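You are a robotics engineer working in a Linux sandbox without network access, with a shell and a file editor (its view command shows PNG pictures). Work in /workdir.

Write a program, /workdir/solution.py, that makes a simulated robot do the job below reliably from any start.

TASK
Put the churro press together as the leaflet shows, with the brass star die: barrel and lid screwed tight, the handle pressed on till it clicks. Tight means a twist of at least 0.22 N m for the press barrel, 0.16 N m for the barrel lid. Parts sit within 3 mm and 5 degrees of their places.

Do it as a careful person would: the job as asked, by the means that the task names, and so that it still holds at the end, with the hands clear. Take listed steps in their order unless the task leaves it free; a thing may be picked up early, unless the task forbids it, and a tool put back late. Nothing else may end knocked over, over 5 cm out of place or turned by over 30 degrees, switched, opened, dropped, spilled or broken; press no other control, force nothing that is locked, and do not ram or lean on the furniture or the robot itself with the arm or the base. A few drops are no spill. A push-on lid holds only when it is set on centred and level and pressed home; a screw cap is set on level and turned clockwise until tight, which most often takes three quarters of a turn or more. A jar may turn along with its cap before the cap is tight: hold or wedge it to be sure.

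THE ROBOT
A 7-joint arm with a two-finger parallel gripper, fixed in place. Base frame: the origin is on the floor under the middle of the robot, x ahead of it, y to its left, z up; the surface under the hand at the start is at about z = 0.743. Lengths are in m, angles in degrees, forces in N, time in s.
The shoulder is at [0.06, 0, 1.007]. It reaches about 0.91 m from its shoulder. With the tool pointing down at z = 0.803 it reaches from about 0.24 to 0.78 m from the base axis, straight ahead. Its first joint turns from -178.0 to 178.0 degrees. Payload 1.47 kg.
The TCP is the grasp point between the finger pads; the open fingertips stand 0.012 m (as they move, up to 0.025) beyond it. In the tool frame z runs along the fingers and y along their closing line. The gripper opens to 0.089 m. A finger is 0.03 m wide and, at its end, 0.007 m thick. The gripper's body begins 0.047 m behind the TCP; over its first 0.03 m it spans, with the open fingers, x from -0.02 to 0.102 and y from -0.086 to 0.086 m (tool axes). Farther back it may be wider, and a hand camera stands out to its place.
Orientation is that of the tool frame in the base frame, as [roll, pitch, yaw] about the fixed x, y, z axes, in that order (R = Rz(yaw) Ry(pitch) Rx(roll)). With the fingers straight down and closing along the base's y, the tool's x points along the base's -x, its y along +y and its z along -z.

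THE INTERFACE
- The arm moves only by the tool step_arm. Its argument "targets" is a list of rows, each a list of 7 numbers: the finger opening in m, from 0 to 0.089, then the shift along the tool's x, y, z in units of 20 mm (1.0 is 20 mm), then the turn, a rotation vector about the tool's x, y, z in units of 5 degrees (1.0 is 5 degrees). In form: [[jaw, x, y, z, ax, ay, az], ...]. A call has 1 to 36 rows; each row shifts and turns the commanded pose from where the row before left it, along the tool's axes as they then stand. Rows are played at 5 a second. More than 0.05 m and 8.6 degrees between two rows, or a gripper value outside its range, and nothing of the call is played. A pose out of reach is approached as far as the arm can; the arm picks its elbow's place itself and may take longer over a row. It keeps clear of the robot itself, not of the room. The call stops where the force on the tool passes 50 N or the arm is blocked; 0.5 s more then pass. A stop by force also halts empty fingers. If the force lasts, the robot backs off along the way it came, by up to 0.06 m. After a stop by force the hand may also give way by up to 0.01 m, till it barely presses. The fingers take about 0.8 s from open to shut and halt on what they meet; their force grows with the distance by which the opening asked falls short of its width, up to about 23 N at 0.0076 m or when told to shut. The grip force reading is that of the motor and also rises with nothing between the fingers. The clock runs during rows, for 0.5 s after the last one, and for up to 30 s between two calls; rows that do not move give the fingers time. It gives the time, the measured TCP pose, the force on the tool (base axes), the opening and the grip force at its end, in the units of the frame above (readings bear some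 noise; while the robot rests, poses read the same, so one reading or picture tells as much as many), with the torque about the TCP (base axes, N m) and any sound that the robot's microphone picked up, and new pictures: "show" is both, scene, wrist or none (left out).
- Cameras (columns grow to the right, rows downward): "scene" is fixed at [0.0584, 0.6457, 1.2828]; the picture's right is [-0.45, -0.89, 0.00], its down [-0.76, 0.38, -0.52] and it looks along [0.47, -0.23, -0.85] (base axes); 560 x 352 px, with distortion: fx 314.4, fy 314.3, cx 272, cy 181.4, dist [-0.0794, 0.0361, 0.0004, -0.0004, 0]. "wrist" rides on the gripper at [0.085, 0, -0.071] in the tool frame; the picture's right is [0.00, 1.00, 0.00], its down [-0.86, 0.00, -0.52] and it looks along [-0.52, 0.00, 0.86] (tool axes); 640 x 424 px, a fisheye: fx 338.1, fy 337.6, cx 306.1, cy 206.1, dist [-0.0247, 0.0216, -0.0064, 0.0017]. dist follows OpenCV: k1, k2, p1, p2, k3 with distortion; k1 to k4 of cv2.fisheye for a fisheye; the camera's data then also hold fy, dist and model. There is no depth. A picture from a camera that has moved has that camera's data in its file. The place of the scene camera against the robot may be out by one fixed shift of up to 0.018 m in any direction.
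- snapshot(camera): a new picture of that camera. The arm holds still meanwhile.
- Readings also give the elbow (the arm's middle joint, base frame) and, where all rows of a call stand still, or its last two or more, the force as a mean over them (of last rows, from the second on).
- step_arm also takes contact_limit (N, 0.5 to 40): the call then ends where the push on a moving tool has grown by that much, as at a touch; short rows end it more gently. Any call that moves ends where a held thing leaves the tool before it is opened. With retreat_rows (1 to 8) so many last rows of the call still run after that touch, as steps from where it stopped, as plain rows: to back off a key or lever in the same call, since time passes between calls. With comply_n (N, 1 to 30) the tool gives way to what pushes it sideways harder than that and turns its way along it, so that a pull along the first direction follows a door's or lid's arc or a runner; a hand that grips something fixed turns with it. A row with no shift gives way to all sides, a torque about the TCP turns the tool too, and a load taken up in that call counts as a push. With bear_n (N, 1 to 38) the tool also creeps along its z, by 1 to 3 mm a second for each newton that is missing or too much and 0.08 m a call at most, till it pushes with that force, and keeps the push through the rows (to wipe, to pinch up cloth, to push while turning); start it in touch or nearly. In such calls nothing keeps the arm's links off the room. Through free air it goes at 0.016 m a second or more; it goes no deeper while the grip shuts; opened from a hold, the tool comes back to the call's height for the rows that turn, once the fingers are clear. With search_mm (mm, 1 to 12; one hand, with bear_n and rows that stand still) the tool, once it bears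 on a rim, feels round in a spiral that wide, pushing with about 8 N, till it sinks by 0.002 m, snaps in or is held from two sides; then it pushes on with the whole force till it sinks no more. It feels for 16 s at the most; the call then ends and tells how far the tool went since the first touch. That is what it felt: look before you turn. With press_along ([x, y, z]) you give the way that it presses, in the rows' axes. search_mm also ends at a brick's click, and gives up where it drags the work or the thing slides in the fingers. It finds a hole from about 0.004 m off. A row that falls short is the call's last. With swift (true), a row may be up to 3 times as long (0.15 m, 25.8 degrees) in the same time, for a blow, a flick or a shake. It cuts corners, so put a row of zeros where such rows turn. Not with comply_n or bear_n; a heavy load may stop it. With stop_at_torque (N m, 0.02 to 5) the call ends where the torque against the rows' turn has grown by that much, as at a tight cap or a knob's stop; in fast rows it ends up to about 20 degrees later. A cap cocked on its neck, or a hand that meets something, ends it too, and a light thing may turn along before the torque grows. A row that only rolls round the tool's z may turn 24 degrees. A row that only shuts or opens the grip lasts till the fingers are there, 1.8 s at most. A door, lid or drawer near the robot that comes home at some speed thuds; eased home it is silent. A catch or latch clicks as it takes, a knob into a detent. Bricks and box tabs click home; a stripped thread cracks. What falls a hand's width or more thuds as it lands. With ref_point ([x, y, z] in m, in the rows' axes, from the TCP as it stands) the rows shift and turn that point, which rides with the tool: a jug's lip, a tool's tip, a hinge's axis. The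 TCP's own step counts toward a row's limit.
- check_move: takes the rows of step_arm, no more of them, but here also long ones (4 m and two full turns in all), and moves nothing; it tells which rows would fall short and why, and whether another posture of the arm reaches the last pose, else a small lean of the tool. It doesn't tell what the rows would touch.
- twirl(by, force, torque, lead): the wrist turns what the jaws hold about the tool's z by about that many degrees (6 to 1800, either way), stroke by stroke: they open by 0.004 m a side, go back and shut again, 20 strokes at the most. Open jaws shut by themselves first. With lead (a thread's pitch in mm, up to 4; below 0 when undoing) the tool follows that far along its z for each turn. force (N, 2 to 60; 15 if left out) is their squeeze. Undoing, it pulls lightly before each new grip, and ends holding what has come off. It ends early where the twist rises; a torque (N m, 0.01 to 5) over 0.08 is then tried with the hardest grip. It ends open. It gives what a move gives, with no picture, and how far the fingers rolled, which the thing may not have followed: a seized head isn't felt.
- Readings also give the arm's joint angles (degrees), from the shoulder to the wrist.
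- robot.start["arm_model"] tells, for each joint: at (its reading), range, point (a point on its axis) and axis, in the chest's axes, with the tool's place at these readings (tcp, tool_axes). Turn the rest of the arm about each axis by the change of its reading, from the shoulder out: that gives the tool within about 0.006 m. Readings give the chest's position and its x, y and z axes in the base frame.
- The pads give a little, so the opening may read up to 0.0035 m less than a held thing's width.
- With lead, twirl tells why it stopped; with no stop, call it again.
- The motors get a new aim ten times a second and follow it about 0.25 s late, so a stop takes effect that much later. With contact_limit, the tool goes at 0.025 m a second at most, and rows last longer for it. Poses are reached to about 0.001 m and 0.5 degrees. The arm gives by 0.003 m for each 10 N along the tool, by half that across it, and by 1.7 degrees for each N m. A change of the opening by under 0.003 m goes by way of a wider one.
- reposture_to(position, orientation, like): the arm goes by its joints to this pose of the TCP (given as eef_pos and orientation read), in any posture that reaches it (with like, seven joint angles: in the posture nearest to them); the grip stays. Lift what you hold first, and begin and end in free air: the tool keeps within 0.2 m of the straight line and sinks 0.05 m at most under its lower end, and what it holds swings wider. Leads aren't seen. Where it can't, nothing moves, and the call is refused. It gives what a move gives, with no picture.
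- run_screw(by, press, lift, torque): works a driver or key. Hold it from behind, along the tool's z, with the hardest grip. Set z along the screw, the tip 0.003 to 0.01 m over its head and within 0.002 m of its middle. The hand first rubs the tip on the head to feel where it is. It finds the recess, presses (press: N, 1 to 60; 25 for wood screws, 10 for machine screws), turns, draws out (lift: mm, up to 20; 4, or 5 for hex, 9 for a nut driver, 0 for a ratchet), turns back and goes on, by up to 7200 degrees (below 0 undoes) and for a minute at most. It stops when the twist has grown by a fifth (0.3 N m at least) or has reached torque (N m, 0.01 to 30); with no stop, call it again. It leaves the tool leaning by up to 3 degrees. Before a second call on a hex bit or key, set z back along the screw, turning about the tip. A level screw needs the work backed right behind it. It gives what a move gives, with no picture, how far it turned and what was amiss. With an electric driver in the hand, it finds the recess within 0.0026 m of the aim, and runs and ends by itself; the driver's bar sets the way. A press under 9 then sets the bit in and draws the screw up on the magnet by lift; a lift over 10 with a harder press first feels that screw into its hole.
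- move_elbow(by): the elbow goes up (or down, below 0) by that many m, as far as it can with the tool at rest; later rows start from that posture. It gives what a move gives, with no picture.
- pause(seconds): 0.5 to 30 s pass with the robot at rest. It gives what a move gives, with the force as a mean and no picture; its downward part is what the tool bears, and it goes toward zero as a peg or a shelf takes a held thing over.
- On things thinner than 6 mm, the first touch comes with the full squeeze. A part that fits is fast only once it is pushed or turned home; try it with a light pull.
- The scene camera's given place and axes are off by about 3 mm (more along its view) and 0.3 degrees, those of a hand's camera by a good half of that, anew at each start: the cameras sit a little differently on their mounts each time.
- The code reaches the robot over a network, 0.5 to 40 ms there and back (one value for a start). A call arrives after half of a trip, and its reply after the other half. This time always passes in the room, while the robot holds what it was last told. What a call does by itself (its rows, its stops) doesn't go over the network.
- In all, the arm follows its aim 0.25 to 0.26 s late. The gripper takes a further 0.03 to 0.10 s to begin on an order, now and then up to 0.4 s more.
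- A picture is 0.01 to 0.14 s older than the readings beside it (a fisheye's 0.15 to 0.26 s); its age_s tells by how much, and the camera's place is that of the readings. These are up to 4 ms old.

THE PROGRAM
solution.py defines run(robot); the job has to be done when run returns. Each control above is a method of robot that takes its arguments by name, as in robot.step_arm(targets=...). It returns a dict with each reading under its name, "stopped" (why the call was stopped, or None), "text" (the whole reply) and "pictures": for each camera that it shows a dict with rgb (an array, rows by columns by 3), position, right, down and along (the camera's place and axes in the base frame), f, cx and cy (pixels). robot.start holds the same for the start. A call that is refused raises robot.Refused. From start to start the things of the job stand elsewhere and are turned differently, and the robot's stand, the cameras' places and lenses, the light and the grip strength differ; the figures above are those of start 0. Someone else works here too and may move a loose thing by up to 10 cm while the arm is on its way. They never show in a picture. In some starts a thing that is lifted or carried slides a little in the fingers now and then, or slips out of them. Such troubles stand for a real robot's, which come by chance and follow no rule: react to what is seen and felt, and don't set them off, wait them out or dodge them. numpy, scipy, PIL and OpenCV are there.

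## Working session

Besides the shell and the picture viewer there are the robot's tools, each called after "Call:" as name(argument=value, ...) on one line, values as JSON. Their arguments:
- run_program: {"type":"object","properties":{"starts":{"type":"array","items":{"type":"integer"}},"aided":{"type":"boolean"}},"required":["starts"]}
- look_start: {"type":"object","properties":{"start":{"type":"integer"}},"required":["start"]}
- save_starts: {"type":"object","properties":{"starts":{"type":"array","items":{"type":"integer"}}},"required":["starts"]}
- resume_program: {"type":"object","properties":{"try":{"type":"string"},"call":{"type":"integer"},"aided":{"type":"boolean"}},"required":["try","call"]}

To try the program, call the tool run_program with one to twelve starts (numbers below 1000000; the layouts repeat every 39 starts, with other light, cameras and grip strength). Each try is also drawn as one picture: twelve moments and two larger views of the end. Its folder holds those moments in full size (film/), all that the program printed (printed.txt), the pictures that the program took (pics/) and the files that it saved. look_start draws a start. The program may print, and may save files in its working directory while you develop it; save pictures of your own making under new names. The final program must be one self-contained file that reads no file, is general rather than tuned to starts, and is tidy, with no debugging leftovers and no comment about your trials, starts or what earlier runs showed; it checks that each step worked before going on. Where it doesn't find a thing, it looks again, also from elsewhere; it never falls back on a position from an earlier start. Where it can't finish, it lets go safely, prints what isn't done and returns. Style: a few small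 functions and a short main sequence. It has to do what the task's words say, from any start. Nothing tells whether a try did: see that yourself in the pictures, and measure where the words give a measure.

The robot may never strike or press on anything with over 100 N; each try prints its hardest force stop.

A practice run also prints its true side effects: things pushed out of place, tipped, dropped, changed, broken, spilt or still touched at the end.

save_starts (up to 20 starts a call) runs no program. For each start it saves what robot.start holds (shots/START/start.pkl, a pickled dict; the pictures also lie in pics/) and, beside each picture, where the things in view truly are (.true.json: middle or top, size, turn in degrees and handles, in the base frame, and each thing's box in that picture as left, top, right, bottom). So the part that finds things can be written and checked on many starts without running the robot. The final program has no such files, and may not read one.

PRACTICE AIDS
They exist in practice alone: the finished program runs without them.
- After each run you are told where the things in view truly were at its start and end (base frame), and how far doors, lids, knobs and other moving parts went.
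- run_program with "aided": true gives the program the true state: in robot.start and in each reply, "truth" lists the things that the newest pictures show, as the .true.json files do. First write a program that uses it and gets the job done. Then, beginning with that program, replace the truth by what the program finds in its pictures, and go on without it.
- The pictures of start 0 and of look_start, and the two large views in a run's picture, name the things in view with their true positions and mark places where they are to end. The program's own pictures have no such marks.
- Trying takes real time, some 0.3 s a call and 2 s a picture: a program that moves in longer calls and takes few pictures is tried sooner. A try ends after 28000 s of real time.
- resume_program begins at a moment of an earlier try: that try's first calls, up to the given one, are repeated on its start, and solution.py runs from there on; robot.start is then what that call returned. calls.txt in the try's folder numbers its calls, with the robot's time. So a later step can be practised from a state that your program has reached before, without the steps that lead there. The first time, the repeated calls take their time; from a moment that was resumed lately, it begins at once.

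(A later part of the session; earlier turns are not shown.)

```bash
cd /workdir && cat src/d_survey.py src/e_plan.py
```

```text
# ---------------------------------------------------------------- finding things

MAT_HALF = 0.168, 0.26


def score(found):
    return found[1]


def grid(half, cell):
    x, y = (np.arange(-round(h / cell), round(h / cell) + 1) * cell for h in half)
    return np.dstack([*np.meshgrid(x, y), np.zeros((len(y), len(x)))])


def find_mat(pictures):
    """The mat's pose (x away from the robot) and the gains that give it its usual colour, or None."""
    points = grid((0.9, 1.0), 0.005) + TABLE * UP
    colours = np.array([sample(p['rgb'], project(p, camera_pose(p).local(points))) for p in pictures], float)
    r, g, b = np.moveaxis(colours, -1, 0)
    green = (g > 1.12 * r) & (g > 1.05 * b) & (g > 30)
    labels, count = ndimage.label(ndimage.binary_opening(green.any(0), iterations=2))
    mat = labels == 1 + np.argmax(np.bincount(labels.ravel(), minlength=2)[1:])
    if mat.sum() < 2000:
        return None
    (x, y), size, angle = cv2.minAreaRect(points[mat][:, :2].astype(np.float32))
    centre, yaw = np.array([x, y, TABLE]), angle + 90.0 * (size[0] > size[1])
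    yaw += 180 * (level(yaw) @ (centre - SHOULDER) < 0)
    return Pose(centre, turn(yaw * UP)), MAT_RGB / np.median(colours[green & mat], 0)


class Survey:
    """Several views from above, laid over each other in level layers over the mat."""
    CELL, STEP, HALF = 0.002, 0.004, (0.28, 0.40)

    def __init__(self, views, mat):
        self.views, self.mat, self.layers = views, mat, {}
        self.points = grid(self.HALF, self.CELL)

    def flatten(self, view, z, *images):
        """Images of a view, laid on the level plane z over the mat."""
        coarse = view.pixels(self.mat.carry(self.points[::10, ::10] + z * UP))
        rows, columns = np.indices(self.points.shape[:2]) / 10
        pixels = sample(coarse.astype(np.float32), np.dstack([columns, rows]))
        return [sample(image, pixels) for image in images]

    def edges(self, index):
        """Edge directions (as doubled angles) on which the views agree in one layer."""
        if index not in self.layers:
            total = count = 0
            for view in self.views:
                rgb, free = self.flatten(view, index * self.STEP, view.rgb, view.free)
                dx, dy = (cv2.Sobel(rgb, -1, *order, scale=1 / 8) for order in ((1, 0), (0, 1)))
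                xx, xy, yy = (cv2.transform(v, np.ones((1, 3))) for v in (dx * dx, dx * dy, dy * dy))
                total, count = total + free * (xx - yy + 2j * xy) / (xx + yy + 8 ** 2), count + free
            self.layers[index] = (total / np.maximum(count, 2)).astype(np.complex64)
        return self.layers[index]

    def match(self, part, rest):
        """How well the part, lying as rest, fits the edges at each place on the mat."""
        points, tangents = outline(part.solids, rest.local(100 * UP), 0.006)
        points, tangents = rest.carry(points), tangents @ rest.R.T
        total = np.zeros(self.points.shape[:2], np.float32)
        for point, tangent in zip(points, tangents):
            layer = self.edges(round(point[2] / self.STEP))
            agree = (layer * np.complex64(-(tangent[0] - 1j * tangent[1]) ** 2)).real
            total += np.roll(agree, -np.round(point[1::-1] / self.CELL).astype(int), (0, 1))
        return total / len(points)

    def candidates(self, part, rests):
        """Poses for the part, the best by edges and colour first."""
        found = []
        for way in rests:
            span = part.period if abs(way.axis[2]) > 0.99 else 360
            for yaw in np.arange(0, span or 1, 12):
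                rest = Pose(way.p, turn(yaw * UP) @ way.R)
                match = self.match(part, rest)
                peaks = np.flatnonzero(match == cv2.dilate(match, np.ones((9, 9))))
                peaks = peaks[np.argsort(-match.flat[peaks])[:25]]
                poses = self.mat @ rest.shifted(self.points.reshape(-1, 3)[peaks])
                shares = colour_share(self.views, part, poses)
                found += [(s, Pose(p, poses.R)) for s, p in zip(match.flat[peaks] * shares, poses.p)]
        return [pose for _, pose in sorted(found, key=lambda f: -f[0])]

    def find(self, part, rests):
        """The part's likeliest pose and how well it fits."""
        tried, best = [], (None, 0.0)
        for guess in self.candidates(part, rests)[:30]:
            if len(tried) < 5 and best[1] < 0.45 and all(np.linalg.norm(guess.p - p) > 0.008 for p in tried):
                tried.append(guess.p)
                spin = 5 if part.period or abs(guess.axis[2]) < 0.9 else 0
                pose, quality = fit_pose(self.views, part.solids, guess, (0.002, 0.002, 0.0015, 5, 5, spin), tries=24)
                best = max(best, (pose, quality * colour_fit(self.views, part, pose)), key=score)
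        return best

    def find_fallen(self, part):
        """The same for a part that may lie any way up, on the mat or on the stand's plate."""
        return max((self.find(part, [way, way.shifted(PLATE_TOP * UP)]) for way in part.rests + part.falls), key=score)

    def find_stand(self, fitted):
        """The same for the stand with the parts that are on it: first its neck, then the way it faces."""
        neck, press = self.candidates(with_parts(NECK, fitted), NECK.rests)[0], with_parts(STAND, fitted)
        poses = Pose(neck.p, turn(np.outer(np.arange(0, 360, 3), UP)))
        shares = ndimage.uniform_filter1d(colour_share(self.views, press, poses), 9, mode='wrap')
        guess = Pose(neck.p, poses.R[shares.argmax()])
        pose, quality = fit_pose(self.views, press.solids, guess, (0.003, 0.003, 0, 0, 0, 6))
        return pose, quality * colour_fit(self.views, press, pose)

    def clutter(self, things):
        """Distances from whatever else lies low on the table, in layers over the mat."""
        floor, taken = [], []
        for view in self.views:
            known = np.any([view.covered(part.solids, pose, 3) for part, pose in things], 0)
            grey = has_colour(view.rgb, (*STEEL[:2], (25, 400)))
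            green = has_colour(view.rgb, GREEN)
            floor.append(np.dstack([green, grey, ~known]).astype(np.float32) * view.free[..., None])
        off_mat = (np.abs(self.points[..., :2]) > np.array(MAT_HALF) - 0.010).any(-1)
        for index in range(1, 10):
            seen = np.array([self.flatten(v, index * self.STEP, f)[0] > 0.5 for v, f in zip(self.views, floor)])
            bare = seen[..., 0] | seen[..., 1] & off_mat
            filled = ((seen[..., 2] & ~bare).sum(0) >= 2) & ~bare.any(0)
            taken.append(ndimage.binary_opening(filled, np.ones((2, 2))))
        taken = np.logical_and.accumulate(taken[:1] + taken)
        return ndimage.distance_transform_edt(~taken, (self.STEP, self.CELL, self.CELL))


# ---------------------------------------------------------------- planning

SLACK = 0.006           # gap between each open finger and the part
DISH_DROP = 0.078       # how far in front of the neck the dish is set down
YAWS = np.arange(0, 360, 10.0)
TILTS = [(0, 0.0), (15, 6.0), (90, 25.0), (100, 30.0)]      # at which a part may be put down, with their costs


def hold(part, yaws, pitch=0.0, shift=0.0, depth=1.0, roll=0.0):
    """Hand poses in the part's frame: turned by yaws, pitched about the closing line, slid along the pads."""
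    R = turn(np.multiply.outer(yaws, UP)) @ turn([roll, 0, 0]) @ turn([0, pitch, 0]) @ np.diag([1.0, -1.0, -1.0])
    return Pose(part.grip * UP + R @ [shift, 0, depth * part.depth - fingertip(part.width)], R)


def holds(part, pitches, rolls=(0,)):
    """Ways to hold the part that keep it clear of the palm, with their costs, the plainest first."""
    ways = product(pitches, (0, -0.008, 0.008), (1, 0.6), rolls)
    points, palm = wire(part.solids, 0.01), Solid((-0.03, -0.05, -0.2), (0.106, 0.05, -0.05))
    found = [(0.12 * min(abs(pitch), 70) + 300 * abs(shift) + 6 * (1 - depth),
              hold(part, part.yaws, pitch, shift, depth, roll)) for pitch, shift, depth, roll in ways]
    return sorted((way for way in found if palm.distance(way[1][0].local(points)).min() > 0.006), key=lambda f: f[0])


class Bench:
    """What is known of the table: where the things are, and how near the hand comes to them."""

    def __init__(self, mat):
        self.mat, self.stand, self.clutter = mat, None, None
        self.loose, self.fitted, self.barred, self.dropped = {}, [], [], set()
        self.held = None        # the part in the fingers and the hand's pose in its frame
        self.drawn = False      # the stand has been drawn nearer
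        self.entry = 0.0        # the dish is slid in from this far aside of the stand's front

    def seat(self, part, height=None):
        return self.stand.shifted((part.seat if height is None else height) * UP)

    def press(self):
        return [(STAND, self.stand)] + [(part, self.seat(part)) for part in self.fitted]

    def things(self, but=None):
        return [thing for thing in self.press() + list(self.loose.items()) if thing[0] is not but]

    def todo(self):
        return [part for part in PARTS if part not in self.fitted]

    def at_press(self, pose):
        return np.linalg.norm((pose.p - self.stand.p)[:2]) < 0.04

    def offset(self, part):
        """Where a part is from its place in the press, in the stand's axes; far off unless it is upright."""
        if part not in self.loose or angle_between(self.loose[part].axis, UP) > 4:
            return np.ones(3)
        return self.seat(part).local(self.loose[part].p)

    def seated(self, part):
        x, y, z = self.offset(part)
        askew = part.period and abs(self.loose[part].R[:, 0] @ self.stand.R[:, 1]) > np.sin(np.radians(3))
        return np.hypot(x, y) < 0.0022 and -0.003 < z < 0.0018 and not askew

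    def landed(self, part):
        """True if the part is on the press, ready to be screwed or slid home."""
        x, y, z = self.offset(part)
        if part is DISH:
            return abs(x) < 0.012 - y and np.hypot(x, y) < DISH_DROP + 0.012 and abs(z) < 0.003
        return np.hypot(x, y) < 0.0022 and -0.003 < z < part.landing - part.seat + 0.0018

    def shortfall(self, points, margins, but):
        """For each row of points: by how many mm they come too near to things; going into them counts more."""
        local = self.mat.local(points)
        x, z = local[..., 0], local[..., 2]
        leaflet = np.maximum((MAT_HALF[0] + 0.025 - x) * 0.81 + z * 0.59, z - 0.265)
        cells = np.round([z / Survey.STEP, *((local[..., k] + Survey.HALF[k]) / Survey.CELL for k in (1, 0))])
        inside = [np.clip(c, 0, n - 1).astype(int) for c, n in zip(cells, self.clutter.shape)]
        clutter = self.clutter[tuple(inside)] + np.maximum(cells[0] - inside[0], 0) * Survey.STEP
        total = 0
        for weight, gap, margin in ((1, nearest(self.things(but), points), margins), (0.5, leaflet, margins),
                                    (1, clutter, margins), (1, z + 0.0005, margins - 0.004)):
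            short = np.maximum(margin - gap, 0) + 3 * np.maximum(np.minimum(margin, 0.001) - gap, 0)
            total = total + 1000 * weight * (short.max(-1) + 5 * short.mean(-1))
        return total

    def crowding(self, hands, width, but=None, slack=SLACK, load=(), spare=0.0):
        """Cost of each hand pose by nearness to things. load: points carried; spare: room wished on top."""
        links = fingers(width, slack)
        groups = [(wire(links[:2], 0.011), 0.004), (wire(links[2:], 0.02), 0.007), (wire(HAND_BODY, 0.03), 0.012),
                  (np.reshape(load, (-1, 3)), 0.008)]
        wrists, forearms, _ = posture(hands)
        arms = [(wrists - along * forearms)[:, None] + np.vstack([ring(0.045, -0.03, 5), -0.06 * UP])
                for along in (0, 0.08, 0.16)]
        points = np.hstack([hands.carry(np.vstack([g[0] for g in groups])), *arms])
        margins = np.concatenate([np.full(len(points), margin) for points, margin in groups] + [[0.025] * 18])
        return self.shortfall(points, margins + np.reshape(spare, (-1, 1)), but)

    def cost(self, hands, *sizes, **options):
        """The crowding of poses to stop in; infinite out of reach, and higher where a try has failed."""
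        costs, good = np.full(len(hands.p), np.inf), reachable(hands)
        if good.any():
            costs[good] = self.crowding(hands[good], *sizes, **options)
        for bad in self.barred:
            alike = (np.abs(hands.R[..., 1] @ bad.R[:, 1]) > 0.93) & (hands.axis @ bad.axis > 0.97)
            costs += 25 * (alike & (np.linalg.norm(hands.p - bad.p, axis=1) < 0.05))
        return costs

    def spot(self, part):
        """Where the part is set down."""
        ahead = self.stand.R @ level(self.entry - 90) * DISH_DROP * (part is DISH)
        return self.seat(part, part.landing).shifted(ahead)

    def placings(self, part, grip, width):
        """Poses for the part on that spot, and their costs with this grip."""
        poses = self.spot(part) @ Pose(np.zeros((len(part.yaws), 3)), turn(np.outer(part.yaws, UP)))
        return poses, sum(self.cost((poses @ grip).shifted(rise * UP), width, part)
                          for rise in (part.give, part.mouth - part.landing + 0.008))

    def free_spots(self, part):
        """The best few free patches of the mat for the part, with their costs."""
        spots = self.mat.carry(grid(np.subtract(MAT_HALF, 0.05), 0.02).reshape(-1, 3))
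        costs = self.shortfall(spots[:, None] + np.vstack([ring(0.03, 0.04), ring(0.03, 0.02), ring(0.015, 0.02, 6)]),
                               0.02, part)
        costs += 100 * (0.2 - np.linalg.norm(spots - self.stand.p, axis=1)).clip(0)
        costs += 30 * np.abs(np.linalg.norm((spots - SHOULDER)[:, :2], axis=1) - 0.44)
        best = []
        for index in np.argsort(costs):
            if len(best) < 6 and all(np.linalg.norm(spots[index] - spots[other]) > 0.05 for other in best):
                best.append(index)
        return spots[best], costs[best] - costs.min()

    def standings(self, part, grip, width, patches):
        """Poses that stand the part on a patch, or lay it on its side for another grip, and their costs."""
        hinge = np.array([0.0, 1.0, 0.0]) if part.period else grip.R[:, 1]
        tilts = [(tilt, cost) for tilt, cost in TILTS if tilt % 90 == 0 or not part.period]
        ways = [(spot, turn(yaw * UP) @ turn(side * tilt * hinge), spot_cost + cost)
                for (spot, spot_cost), (tilt, cost), yaw in product(zip(*patches), tilts, YAWS[::3])
                for side in ((1, -1) if tilt else (1,))]
        spots, R, costs = (np.array(v) for v in zip(*ways))
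        points = wire(part.solids, 0.014)
        poses = Pose(spots - R[..., 2] * part.height / 2, R)
        poses = poses.shifted((TABLE - poses.carry(points)[..., 2].min(1, keepdims=True)) * UP)
        costs += 10 * np.sum(poses.axis * level(heading(spots - SHOULDER)), -1).clip(0)
        return poses, costs + self.leaning_cost((poses @ grip).shifted(0.002 * UP), width, part)

    def leaning_cost(self, hands, width, but):
        """The cost of poses that work on the mat, where the hand cannot lean far."""
        leans = angle_between(hands.axis, -UP)
        costs = np.full(len(leans), np.inf)
        costs[leans < 70] = 0.03 * leans[leans < 70] + self.cost(hands[leans < 70], width, but)
        return costs

    def plan_place(self, part, grip, hand):
        poses, costs = self.placings(part, grip, part.width)
        if costs.min() > 60:
            raise Trouble(f'the {part.name} cannot be put on as it is held')
        return poses[np.argmin(costs + 0.05 * angle_between((poses @ grip).R[..., 0], hand.R[:, 0]))]

    def best_grip(self, part, width, ways, ends, hand):
        """Of the ways to hold it, the grip (hand in the part's frame) that best suits picking and putting down."""
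        best, best_cost = None, np.inf
        for cost, grips in ways:
            if cost >= best_cost:
                break
            hands = self.loose[part] @ grips
            cost = cost + self.leaning_cost(hands, width, part)
            if cost.min() >= best_cost:
                continue
            cost += ends(part, grips[0], width)[1].min() + 0.004 * angle_between(hands.R[..., 0], hand.R[:, 0])
            for clear in (backed(hands, 0.035), hands.shifted(0.02 * UP)):
                cost[cost < best_cost] += 0.5 * self.cost(clear[cost < best_cost], width, part)
            if cost.min() < best_cost:
                best, best_cost = grips[cost.argmin()], cost.min()
        return best, best_cost

    def plan_grasp(self, part, hand):
        """A grip, the part's width there, and whether that takes it to the press or only stands it up."""
        grip, cost = self.best_grip(part, part.width, holds(part, np.arange(-67.5, 68, 7.5)), self.placings, hand)
        plan = grip, part.width, True
        note('plan', part, round(cost, 1), grip and round(float(angle_between(grip.axis, -UP))))
        if cost > 30:
            width, height = part.regrip or (part.width, part.grip)
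            ways = holds(replace(part, width=width, grip=height, depth=min(part.depth, 0.007)),
                         np.arange(-180, 180, 7.5), (0, 90) if part.period else (0,))
            other, detour = self.best_grip(part, width, ways, partial(self.standings, patches=self.free_spots(part)), hand)
            note('rescue', part, round(detour, 1), other and round(float(angle_between(other.axis, -UP))))
            if detour + 15 < cost:
                plan = other, width, False
        if plan[0] is None:
            raise Trouble(f'the {part.name} is out of reach')
        return plan

    def plan_push(self, start, bound=np.inf):
        """The cost of pushing the dish from start to its place with the shut hand, and the hand before and after."""
        tips, way = wire(fingers(0.0)[:2], 0.004), unit((self.stand.p - start) * [1, 1, 0])
        sides, yaws = (v.ravel() for v in np.meshgrid(np.arange(-90, 91, 15), np.arange(0, 360, 15)))
        best = bound, None, None
        for lean in range(20, 63, 6):
            along = level(heading(way) + sides) * np.sin(np.radians(lean)) - UP * np.cos(np.radians(lean))
            R = hand_axes(heading(way) + yaws, along)
            points = Pose(np.zeros(3), R).carry(tips)
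            low = points[..., 2].min(1)
            lead = np.where(points[..., 2] < low[:, None] + 0.012, points @ way, -1)
            weights = np.exp((lead - lead.max(1, keepdims=True)) / 0.0005)
            weights /= weights.sum(1, keepdims=True)
            touch = (points * weights[..., None]).sum(1)
            breadth = np.sqrt((((points - touch[:, None]) @ np.cross(UP, way)) ** 2 * weights).sum(1))
            touch[:, 2] = low
            ends = Pose(self.seat(DISH).p - DISH.width / 2 * way + 0.003 * UP - touch, R)
            starts = ends.shifted((start - self.stand.p) * [1, 1, 0] - 0.006 * way)
            cost = 0.15 * lean + 0.01 * np.abs(sides) + 1000 * (0.004 - breadth).clip(0)
            for hands in (ends, starts):
                cost[cost < best[0]] += self.cost(hands[cost < best[0]], 0.0, DISH, 0.0)
            if cost.min() < best[0]:
                best = cost.min(), starts[cost.argmin()], ends[cost.argmin()]
        return best

    def plan_entry(self):
        """Chooses the side from which the dish is slid in, as near the front as the arm can manage."""
        best, best_cost = 0.0, np.inf
        for self.entry in (0.0, 20.0, -20.0, 38.0, -38.0):
            detour = 0.2 * abs(self.entry)
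            if detour + 6 < best_cost:
                cost, start, _ = self.plan_push(self.spot(DISH).p, best_cost - detour)
                best, best_cost = (self.entry, cost + detour) if start else (best, best_cost)
        note('entry', best, best_cost)
        self.entry = best

    def load(self):
        """The part in the fingers and its outline in the tool frame."""
        part, grip = self.held or (None, None)
        return part, grip.inverse().carry(wire(part.solids, 0.014)) if part else ()

    def plan_route(self, arm, goal):
        """Poses that lead to the goal over or round whatever stands between, or None."""
        (part, load), ends, span = self.load(), (arm.pose, goal), (goal.p - arm.pose.p) * [1, 1, 0]
        lowest = max(arm.pose.p[2], goal.p[2], (TABLE + 0.18) * (not part and np.linalg.norm(span) > 0.1))
        ups = [[UP] + [end.axis / end.axis[2]] * int(-0.97 < end.axis[2] < -0.3) for end in ends]
        ways = product(np.arange(0, 0.31, 0.03), (0, 0.1, -0.1, 0.18, -0.18), *ups)
        width = max(arm.width, arm.jaw)
        allowed = self.crowding(stack(ends), width, part, 0.0, load)
        best, best_cost = None, np.inf
        for rise, detour, *up in sorted(ways, key=lambda way: way[0] + abs(way[1])):
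            if 60 * (rise + abs(detour)) >= best_cost:
                break
            via = [end.shifted((lowest + rise - end.p[2]) * way) for end, way in zip(ends, up)]
            if detour:
                via.insert(1, Pose((via[0].p + via[1].p) / 2 + span / 4 + detour * unit(np.cross(UP, span)), goal.R))
            route = [*map(within_reach, via), goal]
            hands = stack(arm.path(route, 0.02, 12))
            far = np.array([np.linalg.norm(hands.p - end.p, axis=1) for end in ends])
            costs = self.crowding(hands, width, part, 0.0, load, np.minimum(far.min(0) / 4, 0.015))
            worst = (costs - (allowed[:, None] * (far < 0.06)).max(0)).max()
            if worst < 18 and worst + 60 * (rise + abs(detour)) < best_cost:
                best, best_cost = route, worst + 60 * (rise + abs(detour))
        note('route', best_cost) if best_cost > 20 else None
        return best

    def plan_hover(self, hand):
        """A pose over the one that sets the held part down, from which to see both it and the press."""
        (part, load), rises = self.load(), np.array([0.03, 0.018, 0.008])
        hands = hand.shifted(np.outer(part.mouth - part.landing + rises, UP))
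        hands = Pose(hands.p, np.array([hand.R] * 3))
        return hands[np.argmin(self.cost(hands, part.width, part, 0.0, load) - 200 * rises)]

    def plan_rest(self, arm):
        """A pose of the hand that puts the held part down on the mat."""
        part, grip = self.held
        poses, costs = self.standings(part, grip, arm.width, self.free_spots(part))
        costs += 10 * np.linalg.norm(poses.p - arm.pose.p, axis=1)
        note('rest', part, costs.min(), poses[costs.argmin()])
        return (poses @ grip)[np.argmin(costs + 0.01 * angle_between((poses @ grip).R[..., 0], arm.pose.R[:, 0]))]

    def plan_look(self, arm, target, views):
        """A free pose of the open hand that shows a point well, from another side than the views do."""
        leans = [-UP] + [unit(level(way) * slope - UP) for slope in (0.35, 0.7) for way in np.arange(0, 360, 45.0)]
        R = np.vstack([hand_axes(YAWS[::3], np.tile(lean, (12, 1))) for lean in leans])
        best, best_cost = arm.pose, np.inf
        for aside, back in ((0, 0.07), (0, 0.11), (0.05, 0.11), (0.05, 0.16), (0.08, 0.24)):
            hands = Pose(target + R @ [aside, 0, -back], R)
            sights = unit((hands @ arm.mount).p - target)
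            cost = 60 * back + 0.05 * angle_between(hands.axis, -UP) + 0.15 * abs(angle_between(sights, UP) - 35)
            cost += 0.5 * Rotation.from_matrix(arm.pose.R.T @ R).magnitude()
            cost += 0.3 * (25 - angle_between(hands.axis, posture(hands)[1])).clip(0)
            for view in views:
                cost += 0.25 * (55 - angle_between(sights, unit(view.camera.p - target))).clip(0)
            rays = target + sights[:, None] * np.linspace(0.04, 0.2, 17)[:, None]
            cost += 3 * (nearest(self.things(), rays) < 0.004).sum(1)
            for some in np.array_split(np.argsort(cost), 8):
                if cost[some[0]] < best_cost:
                    total = cost[some] + self.cost(hands[some], OPEN, slack=0.0, spare=0.015)
                    if total.min() < best_cost:
                        best, best_cost = hands[some[total.argmin()]], total.min()
        return best

    def plan_shift(self):
        """A pose close by for the stand, if work on it would be at the arm's limit where it is, or None."""
        def strain(stands):
            neck = stands.p - SHOULDER
            aside = np.abs(wrap(heading(-stands.R[..., 1]) - heading(neck)))
            limit = np.interp(aside, [0, 40, 90], [0.58, 0.62, 0.665])
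            return 1000 * (np.hypot(neck[..., 0], neck[..., 1]) - limit).clip(0)

        if strain(self.stand) < 3:
            return None
        ways, lengths, turns = (v.ravel() for v in np.meshgrid(
            heading(SHOULDER - self.stand.p) + np.arange(-60, 61, 12), np.arange(0.008, 0.041, 0.008), [0, -10, 10, -20, 20]))
        plate = STAND.solids[2]
        middles = self.stand.carry(plate.centre[None] * [1, 1, 0]) + level(ways) * lengths[:, None]
        R = turn(np.outer(turns, UP)) @ self.stand.R
        stands = Pose(middles - R @ (plate.centre * [1, 1, 0]), R)
        rim = wire([plate], 0.008)
        costs = 2 * self.shortfall(stands.carry(rim[rim[:, 2] > 0.005]), 0.005, STAND)
        return stands[np.argmin(costs + strain(stands) + 50 * lengths + 0.15 * np.abs(turns))]
```

```bash
cd /workdir && cat src/f_act.py
```

```text
# ---------------------------------------------------------------- looking about

def travel(arm, bench, goal):
    """Takes the hand to the goal, gently at the end; if there is no way, bars the goal and gives False."""
    arm.lift_elbow()
    route = bench.plan_route(arm, goal)
    if not (route and arm.can_follow(route)):
        note('barred', bool(route), arm.joints)
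        bench.barred.append(goal)
        return False
    last = route[-2].p - goal.p
    near = goal.shifted(unit(last) * min(np.linalg.norm(last), 0.05))
    arm.go(*route[:-1], near, step=[0.015] + [0.03] * (len(route) - 2) + [0.02])
    arm.go(goal, step=0.005, contact_limit=12)
    return True


def rise(arm):
    """Draws the hand back along its fingers, then up over everything on the table."""
    arm.lift_elbow()
    if arm.pose.p[2] < TABLE + 0.25:
        arm.move(within_reach(backed(arm.pose, 0.08)), step=0.005, contact_limit=15)
        arm.move(within_reach(arm.pose.shifted(0.02 * UP)), step=0.005, contact_limit=15)
    if arm.stopped and 'force' in arm.stopped and arm.pose.p[2] < TABLE + 0.25:
        raise Trouble('the hand is caught on something')
    arm.move(within_reach(arm.pose.shifted(max(TABLE + 0.34 - arm.pose.p[2], 0) * UP)), step=0.025)


def locate_mat(arm):
    """Finds the mat in the first pictures, else in pictures from all round."""
    found = find_mat(arm.robot.start['pictures'].values())
    for bearing in (0, 50, -50):
        if not found:
            arm.go(Pose(0.3 * level(bearing) + 1.15 * UP, hand_axes(bearing, unit(level(bearing) - UP))))
            found = find_mat([arm.look().picture])
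    if not found:
        raise Trouble('the work mat is not in sight')
    mat, arm.gain = found
    return mat


def survey(arm, mat, attempt):
    """Five views of the mat from above; each attempt takes them from other places."""
    rise(arm)
    arm.unwind()
    arm.jaw, views, out = 0.0, [], mat.R[:, 0]
    middle = mat.p + (0.44 + 0.03 * (attempt % 2)) * UP + 0.04 * min(attempt, 1) * level(137.0 * attempt)
    for ahead, aside, lean in ((-0.07, 0.15, 0.3), (0.07, 0.15, 0.55), (0, 0, 0.45),
                               (-0.07, -0.15, 0.3), (0.07, -0.15, 0.55)):
        R = hand_axes(heading(out), unit(lean * out - UP))
        arm.go(within_reach(Pose(middle + mat.R @ [ahead, aside, 0] - R @ arm.mount.p, R)))
        views.append(arm.look())
    return Survey(views, (find_mat([view.picture for view in views]) or [mat])[0])


def take_stock(arm, bench, attempt):
    """Finds the stand, the parts that are not on it yet, and whatever else lies about."""
    found = survey(arm, bench.mat, attempt)
    on_press = {part: bench.stand.inverse() @ pose for part, pose in bench.loose.items() if bench.at_press(pose)}
    bench.mat, (stand, quality) = found.mat, found.find_stand(bench.fitted + list(on_press))
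    note('stand', quality, stand)
    if quality < 0.2:
        raise Trouble('the stand is not in sight')
    bench.stand, known = stand, bench.loose
    bench.loose = {part: stand @ pose for part, pose in on_press.items()}
    for part in bench.todo():
        if part not in on_press:
            pose, quality = find_part(found, bench, part, known.get(part))
            note('found', part, quality, pose)
            if quality > part.least:
                bench.loose[part] = pose
            elif part is bench.todo()[0] and part in bench.dropped:
                bench.loose[part] = bench.seat(part)
    bench.clutter = found.clutter(bench.things())
    return found.views


def find_part(found, bench, part, last):
    """A part's pose and fit in a survey: as laid out, where it was last, or else fallen."""
    best = found.find(part, part.rests)
    if last:
        pose, _ = locate(found.views, bench, part, last)
        quality = fit_pose(found.views, part.solids, pose, (0,) * 6, bench.things(), tries=1)[1]
        best = max(best, (pose, quality * colour_fit(found.views, part, pose)), key=score)
    if part in bench.dropped or best[1] < part.least + 0.08:
        best = max(best, found.find_fallen(part), key=score)
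    return best


def look_at(arm, bench, target, count):
    """Views of a point from so many sides."""
    arm.jaw, views = OPEN, []
    for _ in range(count + 4):
        if travel(arm, bench, bench.plan_look(arm, target, views)):
            views.append(arm.look())
            watch_tall(views[-1], bench)
        if len(views) == count:
            return views
    raise Trouble('there is no way to a good view')


def watch_tall(view, bench):
    """Makes sure that the tall parts in plain view still stand where they were, lest the hand run into one."""
    for part, pose in bench.loose.items():
        if part.height > 0.1 and not bench.at_press(pose):
            points = pose.carry(wire(part.solids, 0.015))
            rays = points[:, None] + (view.camera.p - points)[:, None] * np.linspace(0.05, 0.9, 30)[:, None]
            shown = sample(view.free, view.pixels(points)[None])[0] * (nearest(bench.things(part), rays).min(1) > 0)
            if shown.mean() > 0.7 and locate([view], bench, part, pose)[1] < 0.1:
                raise Trouble(f'the {part.name} is not where it was')


def calibrate(arm, bench, views):
    """Corrects the camera's place on the hand by fitting the stand to views from all sides."""
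    views, before = look_at(arm, bench, bench.stand.p + 0.06 * UP, 3) + views, replace(arm.mount)
    stand, _ = fit_pose(views, STAND.solids, bench.stand, (0.002, 0.002, 0.0002, 0, 0, 1),
                        mount_spread=(0.002, 0.002, 0.002, 0.15, 0.15, 0.15))
    note('calibrated', stand, [round(float(agreement(view, STAND, stand)), 2) for view in views])
    if min(agreement(view, STAND, stand) for view in views) < 0.25:
        arm.mount = before
        raise Trouble('the stand is not where it was')
    bench.stand, arm.calibrated = stand, True


def agreement(view, part, pose, others=()):
    """The share of the part's outline that lies on edges in the view."""
    return fit_pose([view], part.solids, pose, (0,) * 6, others, tries=1)[1]


def refit(views, part, guess, spread, others=(), axes=np.eye(3)):
    """The part's pose near a guess, or farther off if that fits badly, and how well the last view agrees."""
    best = guess, 0.0
    for scale in (1, 3, 7):
        if best[1] < 0.45:
            pose, quality = fit_pose(views, part.solids, guess, np.multiply(spread, scale), others, axes=axes)
            best = max(best, (pose, quality / (1 + 0.05 * scale)), key=score)
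    return best[0], agreement(views[-1], part, best[0], others)


def locate(views, bench, part, guess):
    """The same for a part that rests somewhere; one that seems nearly upright is taken to be so."""
    spin, others = 4 if part.period or abs(guess.axis[2]) < 0.9 else 0, bench.things(part)
    pose, quality = refit(views, part, guess, (0.0025, 0.0025, 0.002, 4, 4, spin), others)
    if angle_between(pose.axis, UP) < part.wobble:
        upright = Pose(pose.p + (pose.axis - UP) * part.height / 2, swing(pose.axis, UP) @ pose.R)
        pose, _ = fit_pose(views, part.solids, upright, (0.0005, 0.0005, 0.0005, 0, 0, spin / 4), others, tries=4)
    if bench.at_press(pose):
        return pose, quality * (part.colour in (STEEL, WHITE) or colour_share(views, part, pose)[0] > 0.25)
    return pose, quality * np.sqrt(colour_fit(views[-1:], part, pose))


def locate_press(views, bench, others=()):
    press = with_parts(STAND, bench.fitted)
    pose, quality = refit(views, press, bench.stand, (0.001, 0.001, 0, 0, 0, 1), others)
    note('press', quality, pose)
    if quality < 0.25:
        raise Trouble('the press is not where it was')
    bench.stand = pose


def inspect(arm, bench, part):
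    """Looks from two sides how a part that was let go sits on the press."""
    views = look_at(arm, bench, bench.loose[part].p + part.height * UP, 2)
    locate_press(views, bench, [(part, bench.loose[part])])
    pose, quality = locate(views, bench, part, bench.loose[part])
    note('inspect', part, quality, pose)
    if quality < 0.2:
        del bench.loose[part]
        bench.dropped.add(part)
        raise Trouble(f'the {part.name} is not where it was let go')
    bench.loose[part] = pose


# ---------------------------------------------------------------- handling

def close_on(arm, bench, hand, width):
    """Goes in along the fingers and grips; if that fails, comes out again, bars the pose and gives False."""
    arm.settle(backed(hand, 0.035))
    outside = arm.pose
    if not arm.feel(0.034 * hand.axis):
        arm.settle(hand)
    note('reached', (hand.p - arm.pose.p) @ hand.R)
    if (hand.p - arm.pose.p) @ hand.axis < 0.0025:
        arm.grip(0.0)
        note('gripped', width, arm.width, np.round(arm.joints).tolist())
        if -0.004 < arm.width - width < 0.002:
            return True
    arm.grip(width + 2 * SLACK)
    arm.go(outside, step=0.01)
    bench.barred.append(hand)
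    return False


def take_hold(arm, bench, hand, width):
    arm.jaw = width + 2 * SLACK
    return travel(arm, bench, backed(hand, 0.035)) and close_on(arm, bench, hand, width)


def let_go(arm, bench):
    bench.held = None
    arm.grip(arm.width + 2 * SLACK)
    arm.go(backed(arm.pose, 0.035), step=0.01)


def free_hand(arm, bench):
    """Puts a part that is still in the fingers down on the mat, or notes where one has slipped out."""
    if bench.held:
        part, grip = bench.held
        with suppress(Trouble):
            any(arm.holding and travel(arm, bench, bench.plan_rest(arm).shifted(0.02 * UP)) for _ in range(3))
        if arm.holding:
            arm.feel((TABLE - arm.pose.p[2] - 0.02) * UP)
        pose = arm.pose @ grip.inverse()
        if not arm.holding:
            bench.dropped.add(part)
            pose = bench.spot(part) if bench.at_press(pose) else Pose(pose.p * [1, 1, 0] + TABLE * UP, pose.R)
        bench.loose[part], bench.held = pose, None
    if arm.holding:
        let_go(arm, bench)


def draw_nearer(arm, bench):
    """Slides the stand a little toward the robot, by its neck, where the arm's reach calls for that."""
    goal = None if bench.drawn else bench.plan_shift()
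    note('shift', goal)
    if goal is None:
        return
    yaws = heading(bench.stand.local(goal.p)) + np.array([90.0, -90.0])
    grips = hold(NECK, yaws)
    grip = grips[np.argmin(sum(bench.cost(stand @ grips, NECK.width, STAND) for stand in (bench.stand, goal)))]
    if take_hold(arm, bench, bench.stand @ grip, NECK.width):
        bench.drawn = True
        arm.move(goal @ grip, step=0.003, twist=1.5, contact_limit=30)
        bench.stand = Pose(arm.pose.p * [1, 1, 0] + TABLE * UP, goal.R)
        let_go(arm, bench)
        locate_press(look_at(arm, bench, bench.stand.p + 0.06 * UP, 2), bench)


def fetch(arm, bench, part):
    """Looks at the part closely and picks it up; True if that grip will do for the press."""
    def relocate():
        bench.loose[part], quality = locate(views, bench, part, bench.loose[part])
        note('located', part, quality, bench.loose[part])
        if quality < 0.75 * part.least:
            raise Trouble(f'the {part.name} is not where it was')

    if part not in bench.loose:
        raise Trouble(f'the {part.name} is not in sight')
    if any(other.height > 0.1 for other in bench.loose):
        look_at(arm, bench, bench.loose[part].p + 0.11 * UP, 1)
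    for _ in range(4):
        views = look_at(arm, bench, bench.loose[part].p + bench.loose[part].axis * part.grip, 2)
        relocate()
        grip, width, direct = bench.plan_grasp(part, arm.pose)
        arm.jaw = width + 2 * SLACK
        if travel(arm, bench, backed(bench.loose[part] @ grip, 0.035)):
            views.append(arm.look())
            relocate()
            if close_on(arm, bench, bench.loose[part] @ grip, width):
                bench.held = part, bench.loose[part].inverse() @ arm.pose
                if not arm.feel(0.03 * UP, 15.0, 0.008):
                    return direct
                if arm.holding:
                    bench.barred.append(arm.pose)
                    let_go(arm, bench)
                raise Trouble(f'the {part.name} did not come up with the hand')
    raise Trouble(f'the {part.name} could not be picked up')


def check_grip(view, part, grip):
    """The grip as the view shows it, for a part may slide in the fingers."""
    spread = 0.0015, 0.0003, 0.002, 0.7, 3, 3 if part.period else 0
    pose, quality = refit([view], part, view.hand @ grip.inverse(), spread, axes=view.hand.R)
    note('held', part, quality, pose, (view.hand.inverse() @ pose).p - grip.inverse().p)
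    if quality < 0.2:
        raise Trouble(f'the {part.name} does not sit in the fingers as it should')
    return pose.inverse() @ view.hand


def lower(arm, part, grip, place):
    """Lowers the held part from over the press to its place, feeling round if it sticks; True if it got there."""
    def over():
        return (arm.pose @ grip.inverse()).p[2] - place.p[2]

    start = part.mouth - part.landing + 0.005
    arm.settle((place @ grip).shifted(start * UP), grip.inverse().p)
    arm.sounds = []
    arm.feel(-(start + 0.002) * UP)
    note('lowered', part, over(), arm.force, arm.stopped)
    if over() > part.give + 0.003 * (part is HANDLE):
        arm.still(3, bear_n=5, search_mm=3, press_along=(-UP @ arm.pose.R).tolist())
        note('searched', part, over(), arm.force, arm.stopped)
        if over() > part.give:
            arm.feel(-(over() + 0.002) * UP)
            note('lowered', part, over(), arm.force, arm.stopped)
    if part is HANDLE and over() < 0.006 and not arm.sounds:
        arm.feel(-0.01 * UP, 14.0)
        note('pressed', part, over(), arm.force, arm.sounds)
    return over() <= part.give


def put_on(arm, bench):
    """Carries the held part to the press, sets it in its place and lets go."""
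    part, grip = bench.held
    for _ in range(5):
        if not travel(arm, bench, bench.plan_hover(bench.plan_place(part, grip, arm.pose) @ grip)):
            continue
        view = arm.look()
        bench.held = _, grip = part, check_grip(view, part, grip)
        locate_press([view], bench, [(part, view.hand @ grip.inverse())])
        place = bench.plan_place(part, grip, arm.pose)
        aimed = (place @ grip).R.T @ arm.pose.R
        if Rotation.from_matrix(aimed).magnitude() < np.radians(8) and lower(arm, part, grip, place):
            bench.loose[part] = place
            let_go(arm, bench)
            return inspect(arm, bench, part)
    raise Trouble(f'the {part.name} would not go in')


def test_twist(arm, part):
    """Grips and turns on slowly; True once the thread resists with the part's torque."""
    rest = arm.twist(6)
    arm.grip(0.0)
    for _ in range(24):
        arm.go(Pose(arm.pose.p, turn(-0.7 * UP) @ arm.pose.R))
        twist = arm.twist(4) - rest if arm.torque[2] - rest > 0.7 * part.torque else 0.0
        note('twist', round(arm.torque[2] - rest, 2), '%.2f' % twist)
        if twist > 0.9 * part.torque:
            return True
    return False


def screw(arm, bench, part):
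    """Turns a part that sits on its thread clockwise until it is tight."""
    for _ in range(4):
        hands = bench.seat(part, min(bench.loose[part].p[2] - TABLE, part.landing)) @ hold(part, YAWS)
        hand = hands[np.argmin(bench.cost(hands, part.width, part) + 0.1 * np.abs(posture(hands)[2] + 80))]
        if take_hold(arm, bench, hand, part.width):
            arm.twirl(by=360 * THREAD_LENGTH / THREAD_PITCH + 200, force=20, torque=part.torque,
                      lead=1000 * THREAD_PITCH)
            note('twirled', part, arm.stopped, np.round(arm.joints).tolist(), arm.pose.p[2], arm.width)
            tight = arm.stopped and test_twist(arm, part)
            bench.loose[part] = bench.seat(part)
            let_go(arm, bench)
            inspect(arm, bench, part)
            if tight:
                return
    raise Trouble(f'the {part.name} did not come tight')


def straighten(arm, bench):
    """Turns the handle, where it sits on the rod, along the bridge and presses it home."""
    grips = hold(HANDLE, HANDLE.yaws)
    grip = grips[np.argmin(bench.cost(bench.loose[HANDLE] @ grips, HANDLE.width, HANDLE))]
    if take_hold(arm, bench, bench.loose[HANDLE] @ grip, HANDLE.width):
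        place = bench.plan_place(HANDLE, grip, arm.pose)
        arm.go(Pose(arm.pose.p, (place @ grip).R), twist=3)
        arm.feel(-0.006 * UP, 14.0)
        bench.loose[HANDLE] = place
        let_go(arm, bench)
        inspect(arm, bench, HANDLE)


def slide_in(arm, bench):
    """Pushes the dish along the stand's plate toward the pins under the die; from afar, not quite all the way."""
    arm.jaw = 0.0
    for _ in range(4):
        cost, start, end = bench.plan_push(bench.loose[DISH].p)
        note('push', cost, start and float(angle_between(start.axis, -UP)), bench.offset(DISH))
        if start and travel(arm, bench, backed(start, 0.03)):
            break
    else:
        raise Trouble('there is no way to push the drip dish in')
    way, short = unit(end.p - start.p), 0.016 if np.linalg.norm(end.p - start.p) > 0.045 else 0.004
    arm.settle(backed(start, 0.03))
    if not arm.feel(0.029 * start.axis):
        arm.settle(start)
        if not arm.feel(end.p - start.p - short * way) and short < 0.01:
            arm.feel(0.007 * way, 3.0, 0.001)
        bench.loose[DISH] = bench.seat(DISH).shifted(min((arm.pose.p - end.p) @ way, 0) * way)
    note('pushed', (arm.pose.p - end.p) @ way, arm.force, arm.stopped, arm.joints)
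    arm.go(start, backed(start, 0.03), step=0.012)
    inspect(arm, bench, DISH)


def assemble(arm, bench, part):
    """One step of the leaflet, taken up wherever the part is now."""
    if part in bench.loose and bench.at_press(bench.loose[part]):
        inspect(arm, bench, part)
    if not bench.landed(part):
        if part is DISH:
            bench.plan_entry()
        if not fetch(arm, bench, part):
            raise Trouble(f'the {part.name} has to be stood up first')
        put_on(arm, bench)
    if bench.landed(part) and part.torque:
        screw(arm, bench, part)
    for _ in range(5):
        if part in (HANDLE, DISH) and bench.landed(part) and not bench.seated(part):
            (slide_in if part is DISH else straighten)(arm, bench)
    if not bench.seated(part):
        raise Trouble(f'the {part.name} does not sit right')
    bench.fitted.append(part)
    del bench.loose[part]
    if part is DISH:
        bench.fitted.remove(HANDLE)
        bench.loose[HANDLE] = bench.seat(HANDLE)


def run(robot):
    arm = Arm(robot)
    bench = Bench(locate_mat(arm))
    for attempt in range(24):
        try:
            free_hand(arm, bench)
            views = take_stock(arm, bench, attempt)
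            if not arm.calibrated:
                calibrate(arm, bench, views)
            if not bench.fitted:
                draw_nearer(arm, bench)
            while bench.todo():
                assemble(arm, bench, bench.todo()[0])
            break
        except (Trouble, robot.Refused) as trouble:
            note('TROUBLE', trouble)
    with suppress(Trouble, robot.Refused):
        free_hand(arm, bench)
        rise(arm)
    print('left to do:', [part.name for part in bench.todo()])
```

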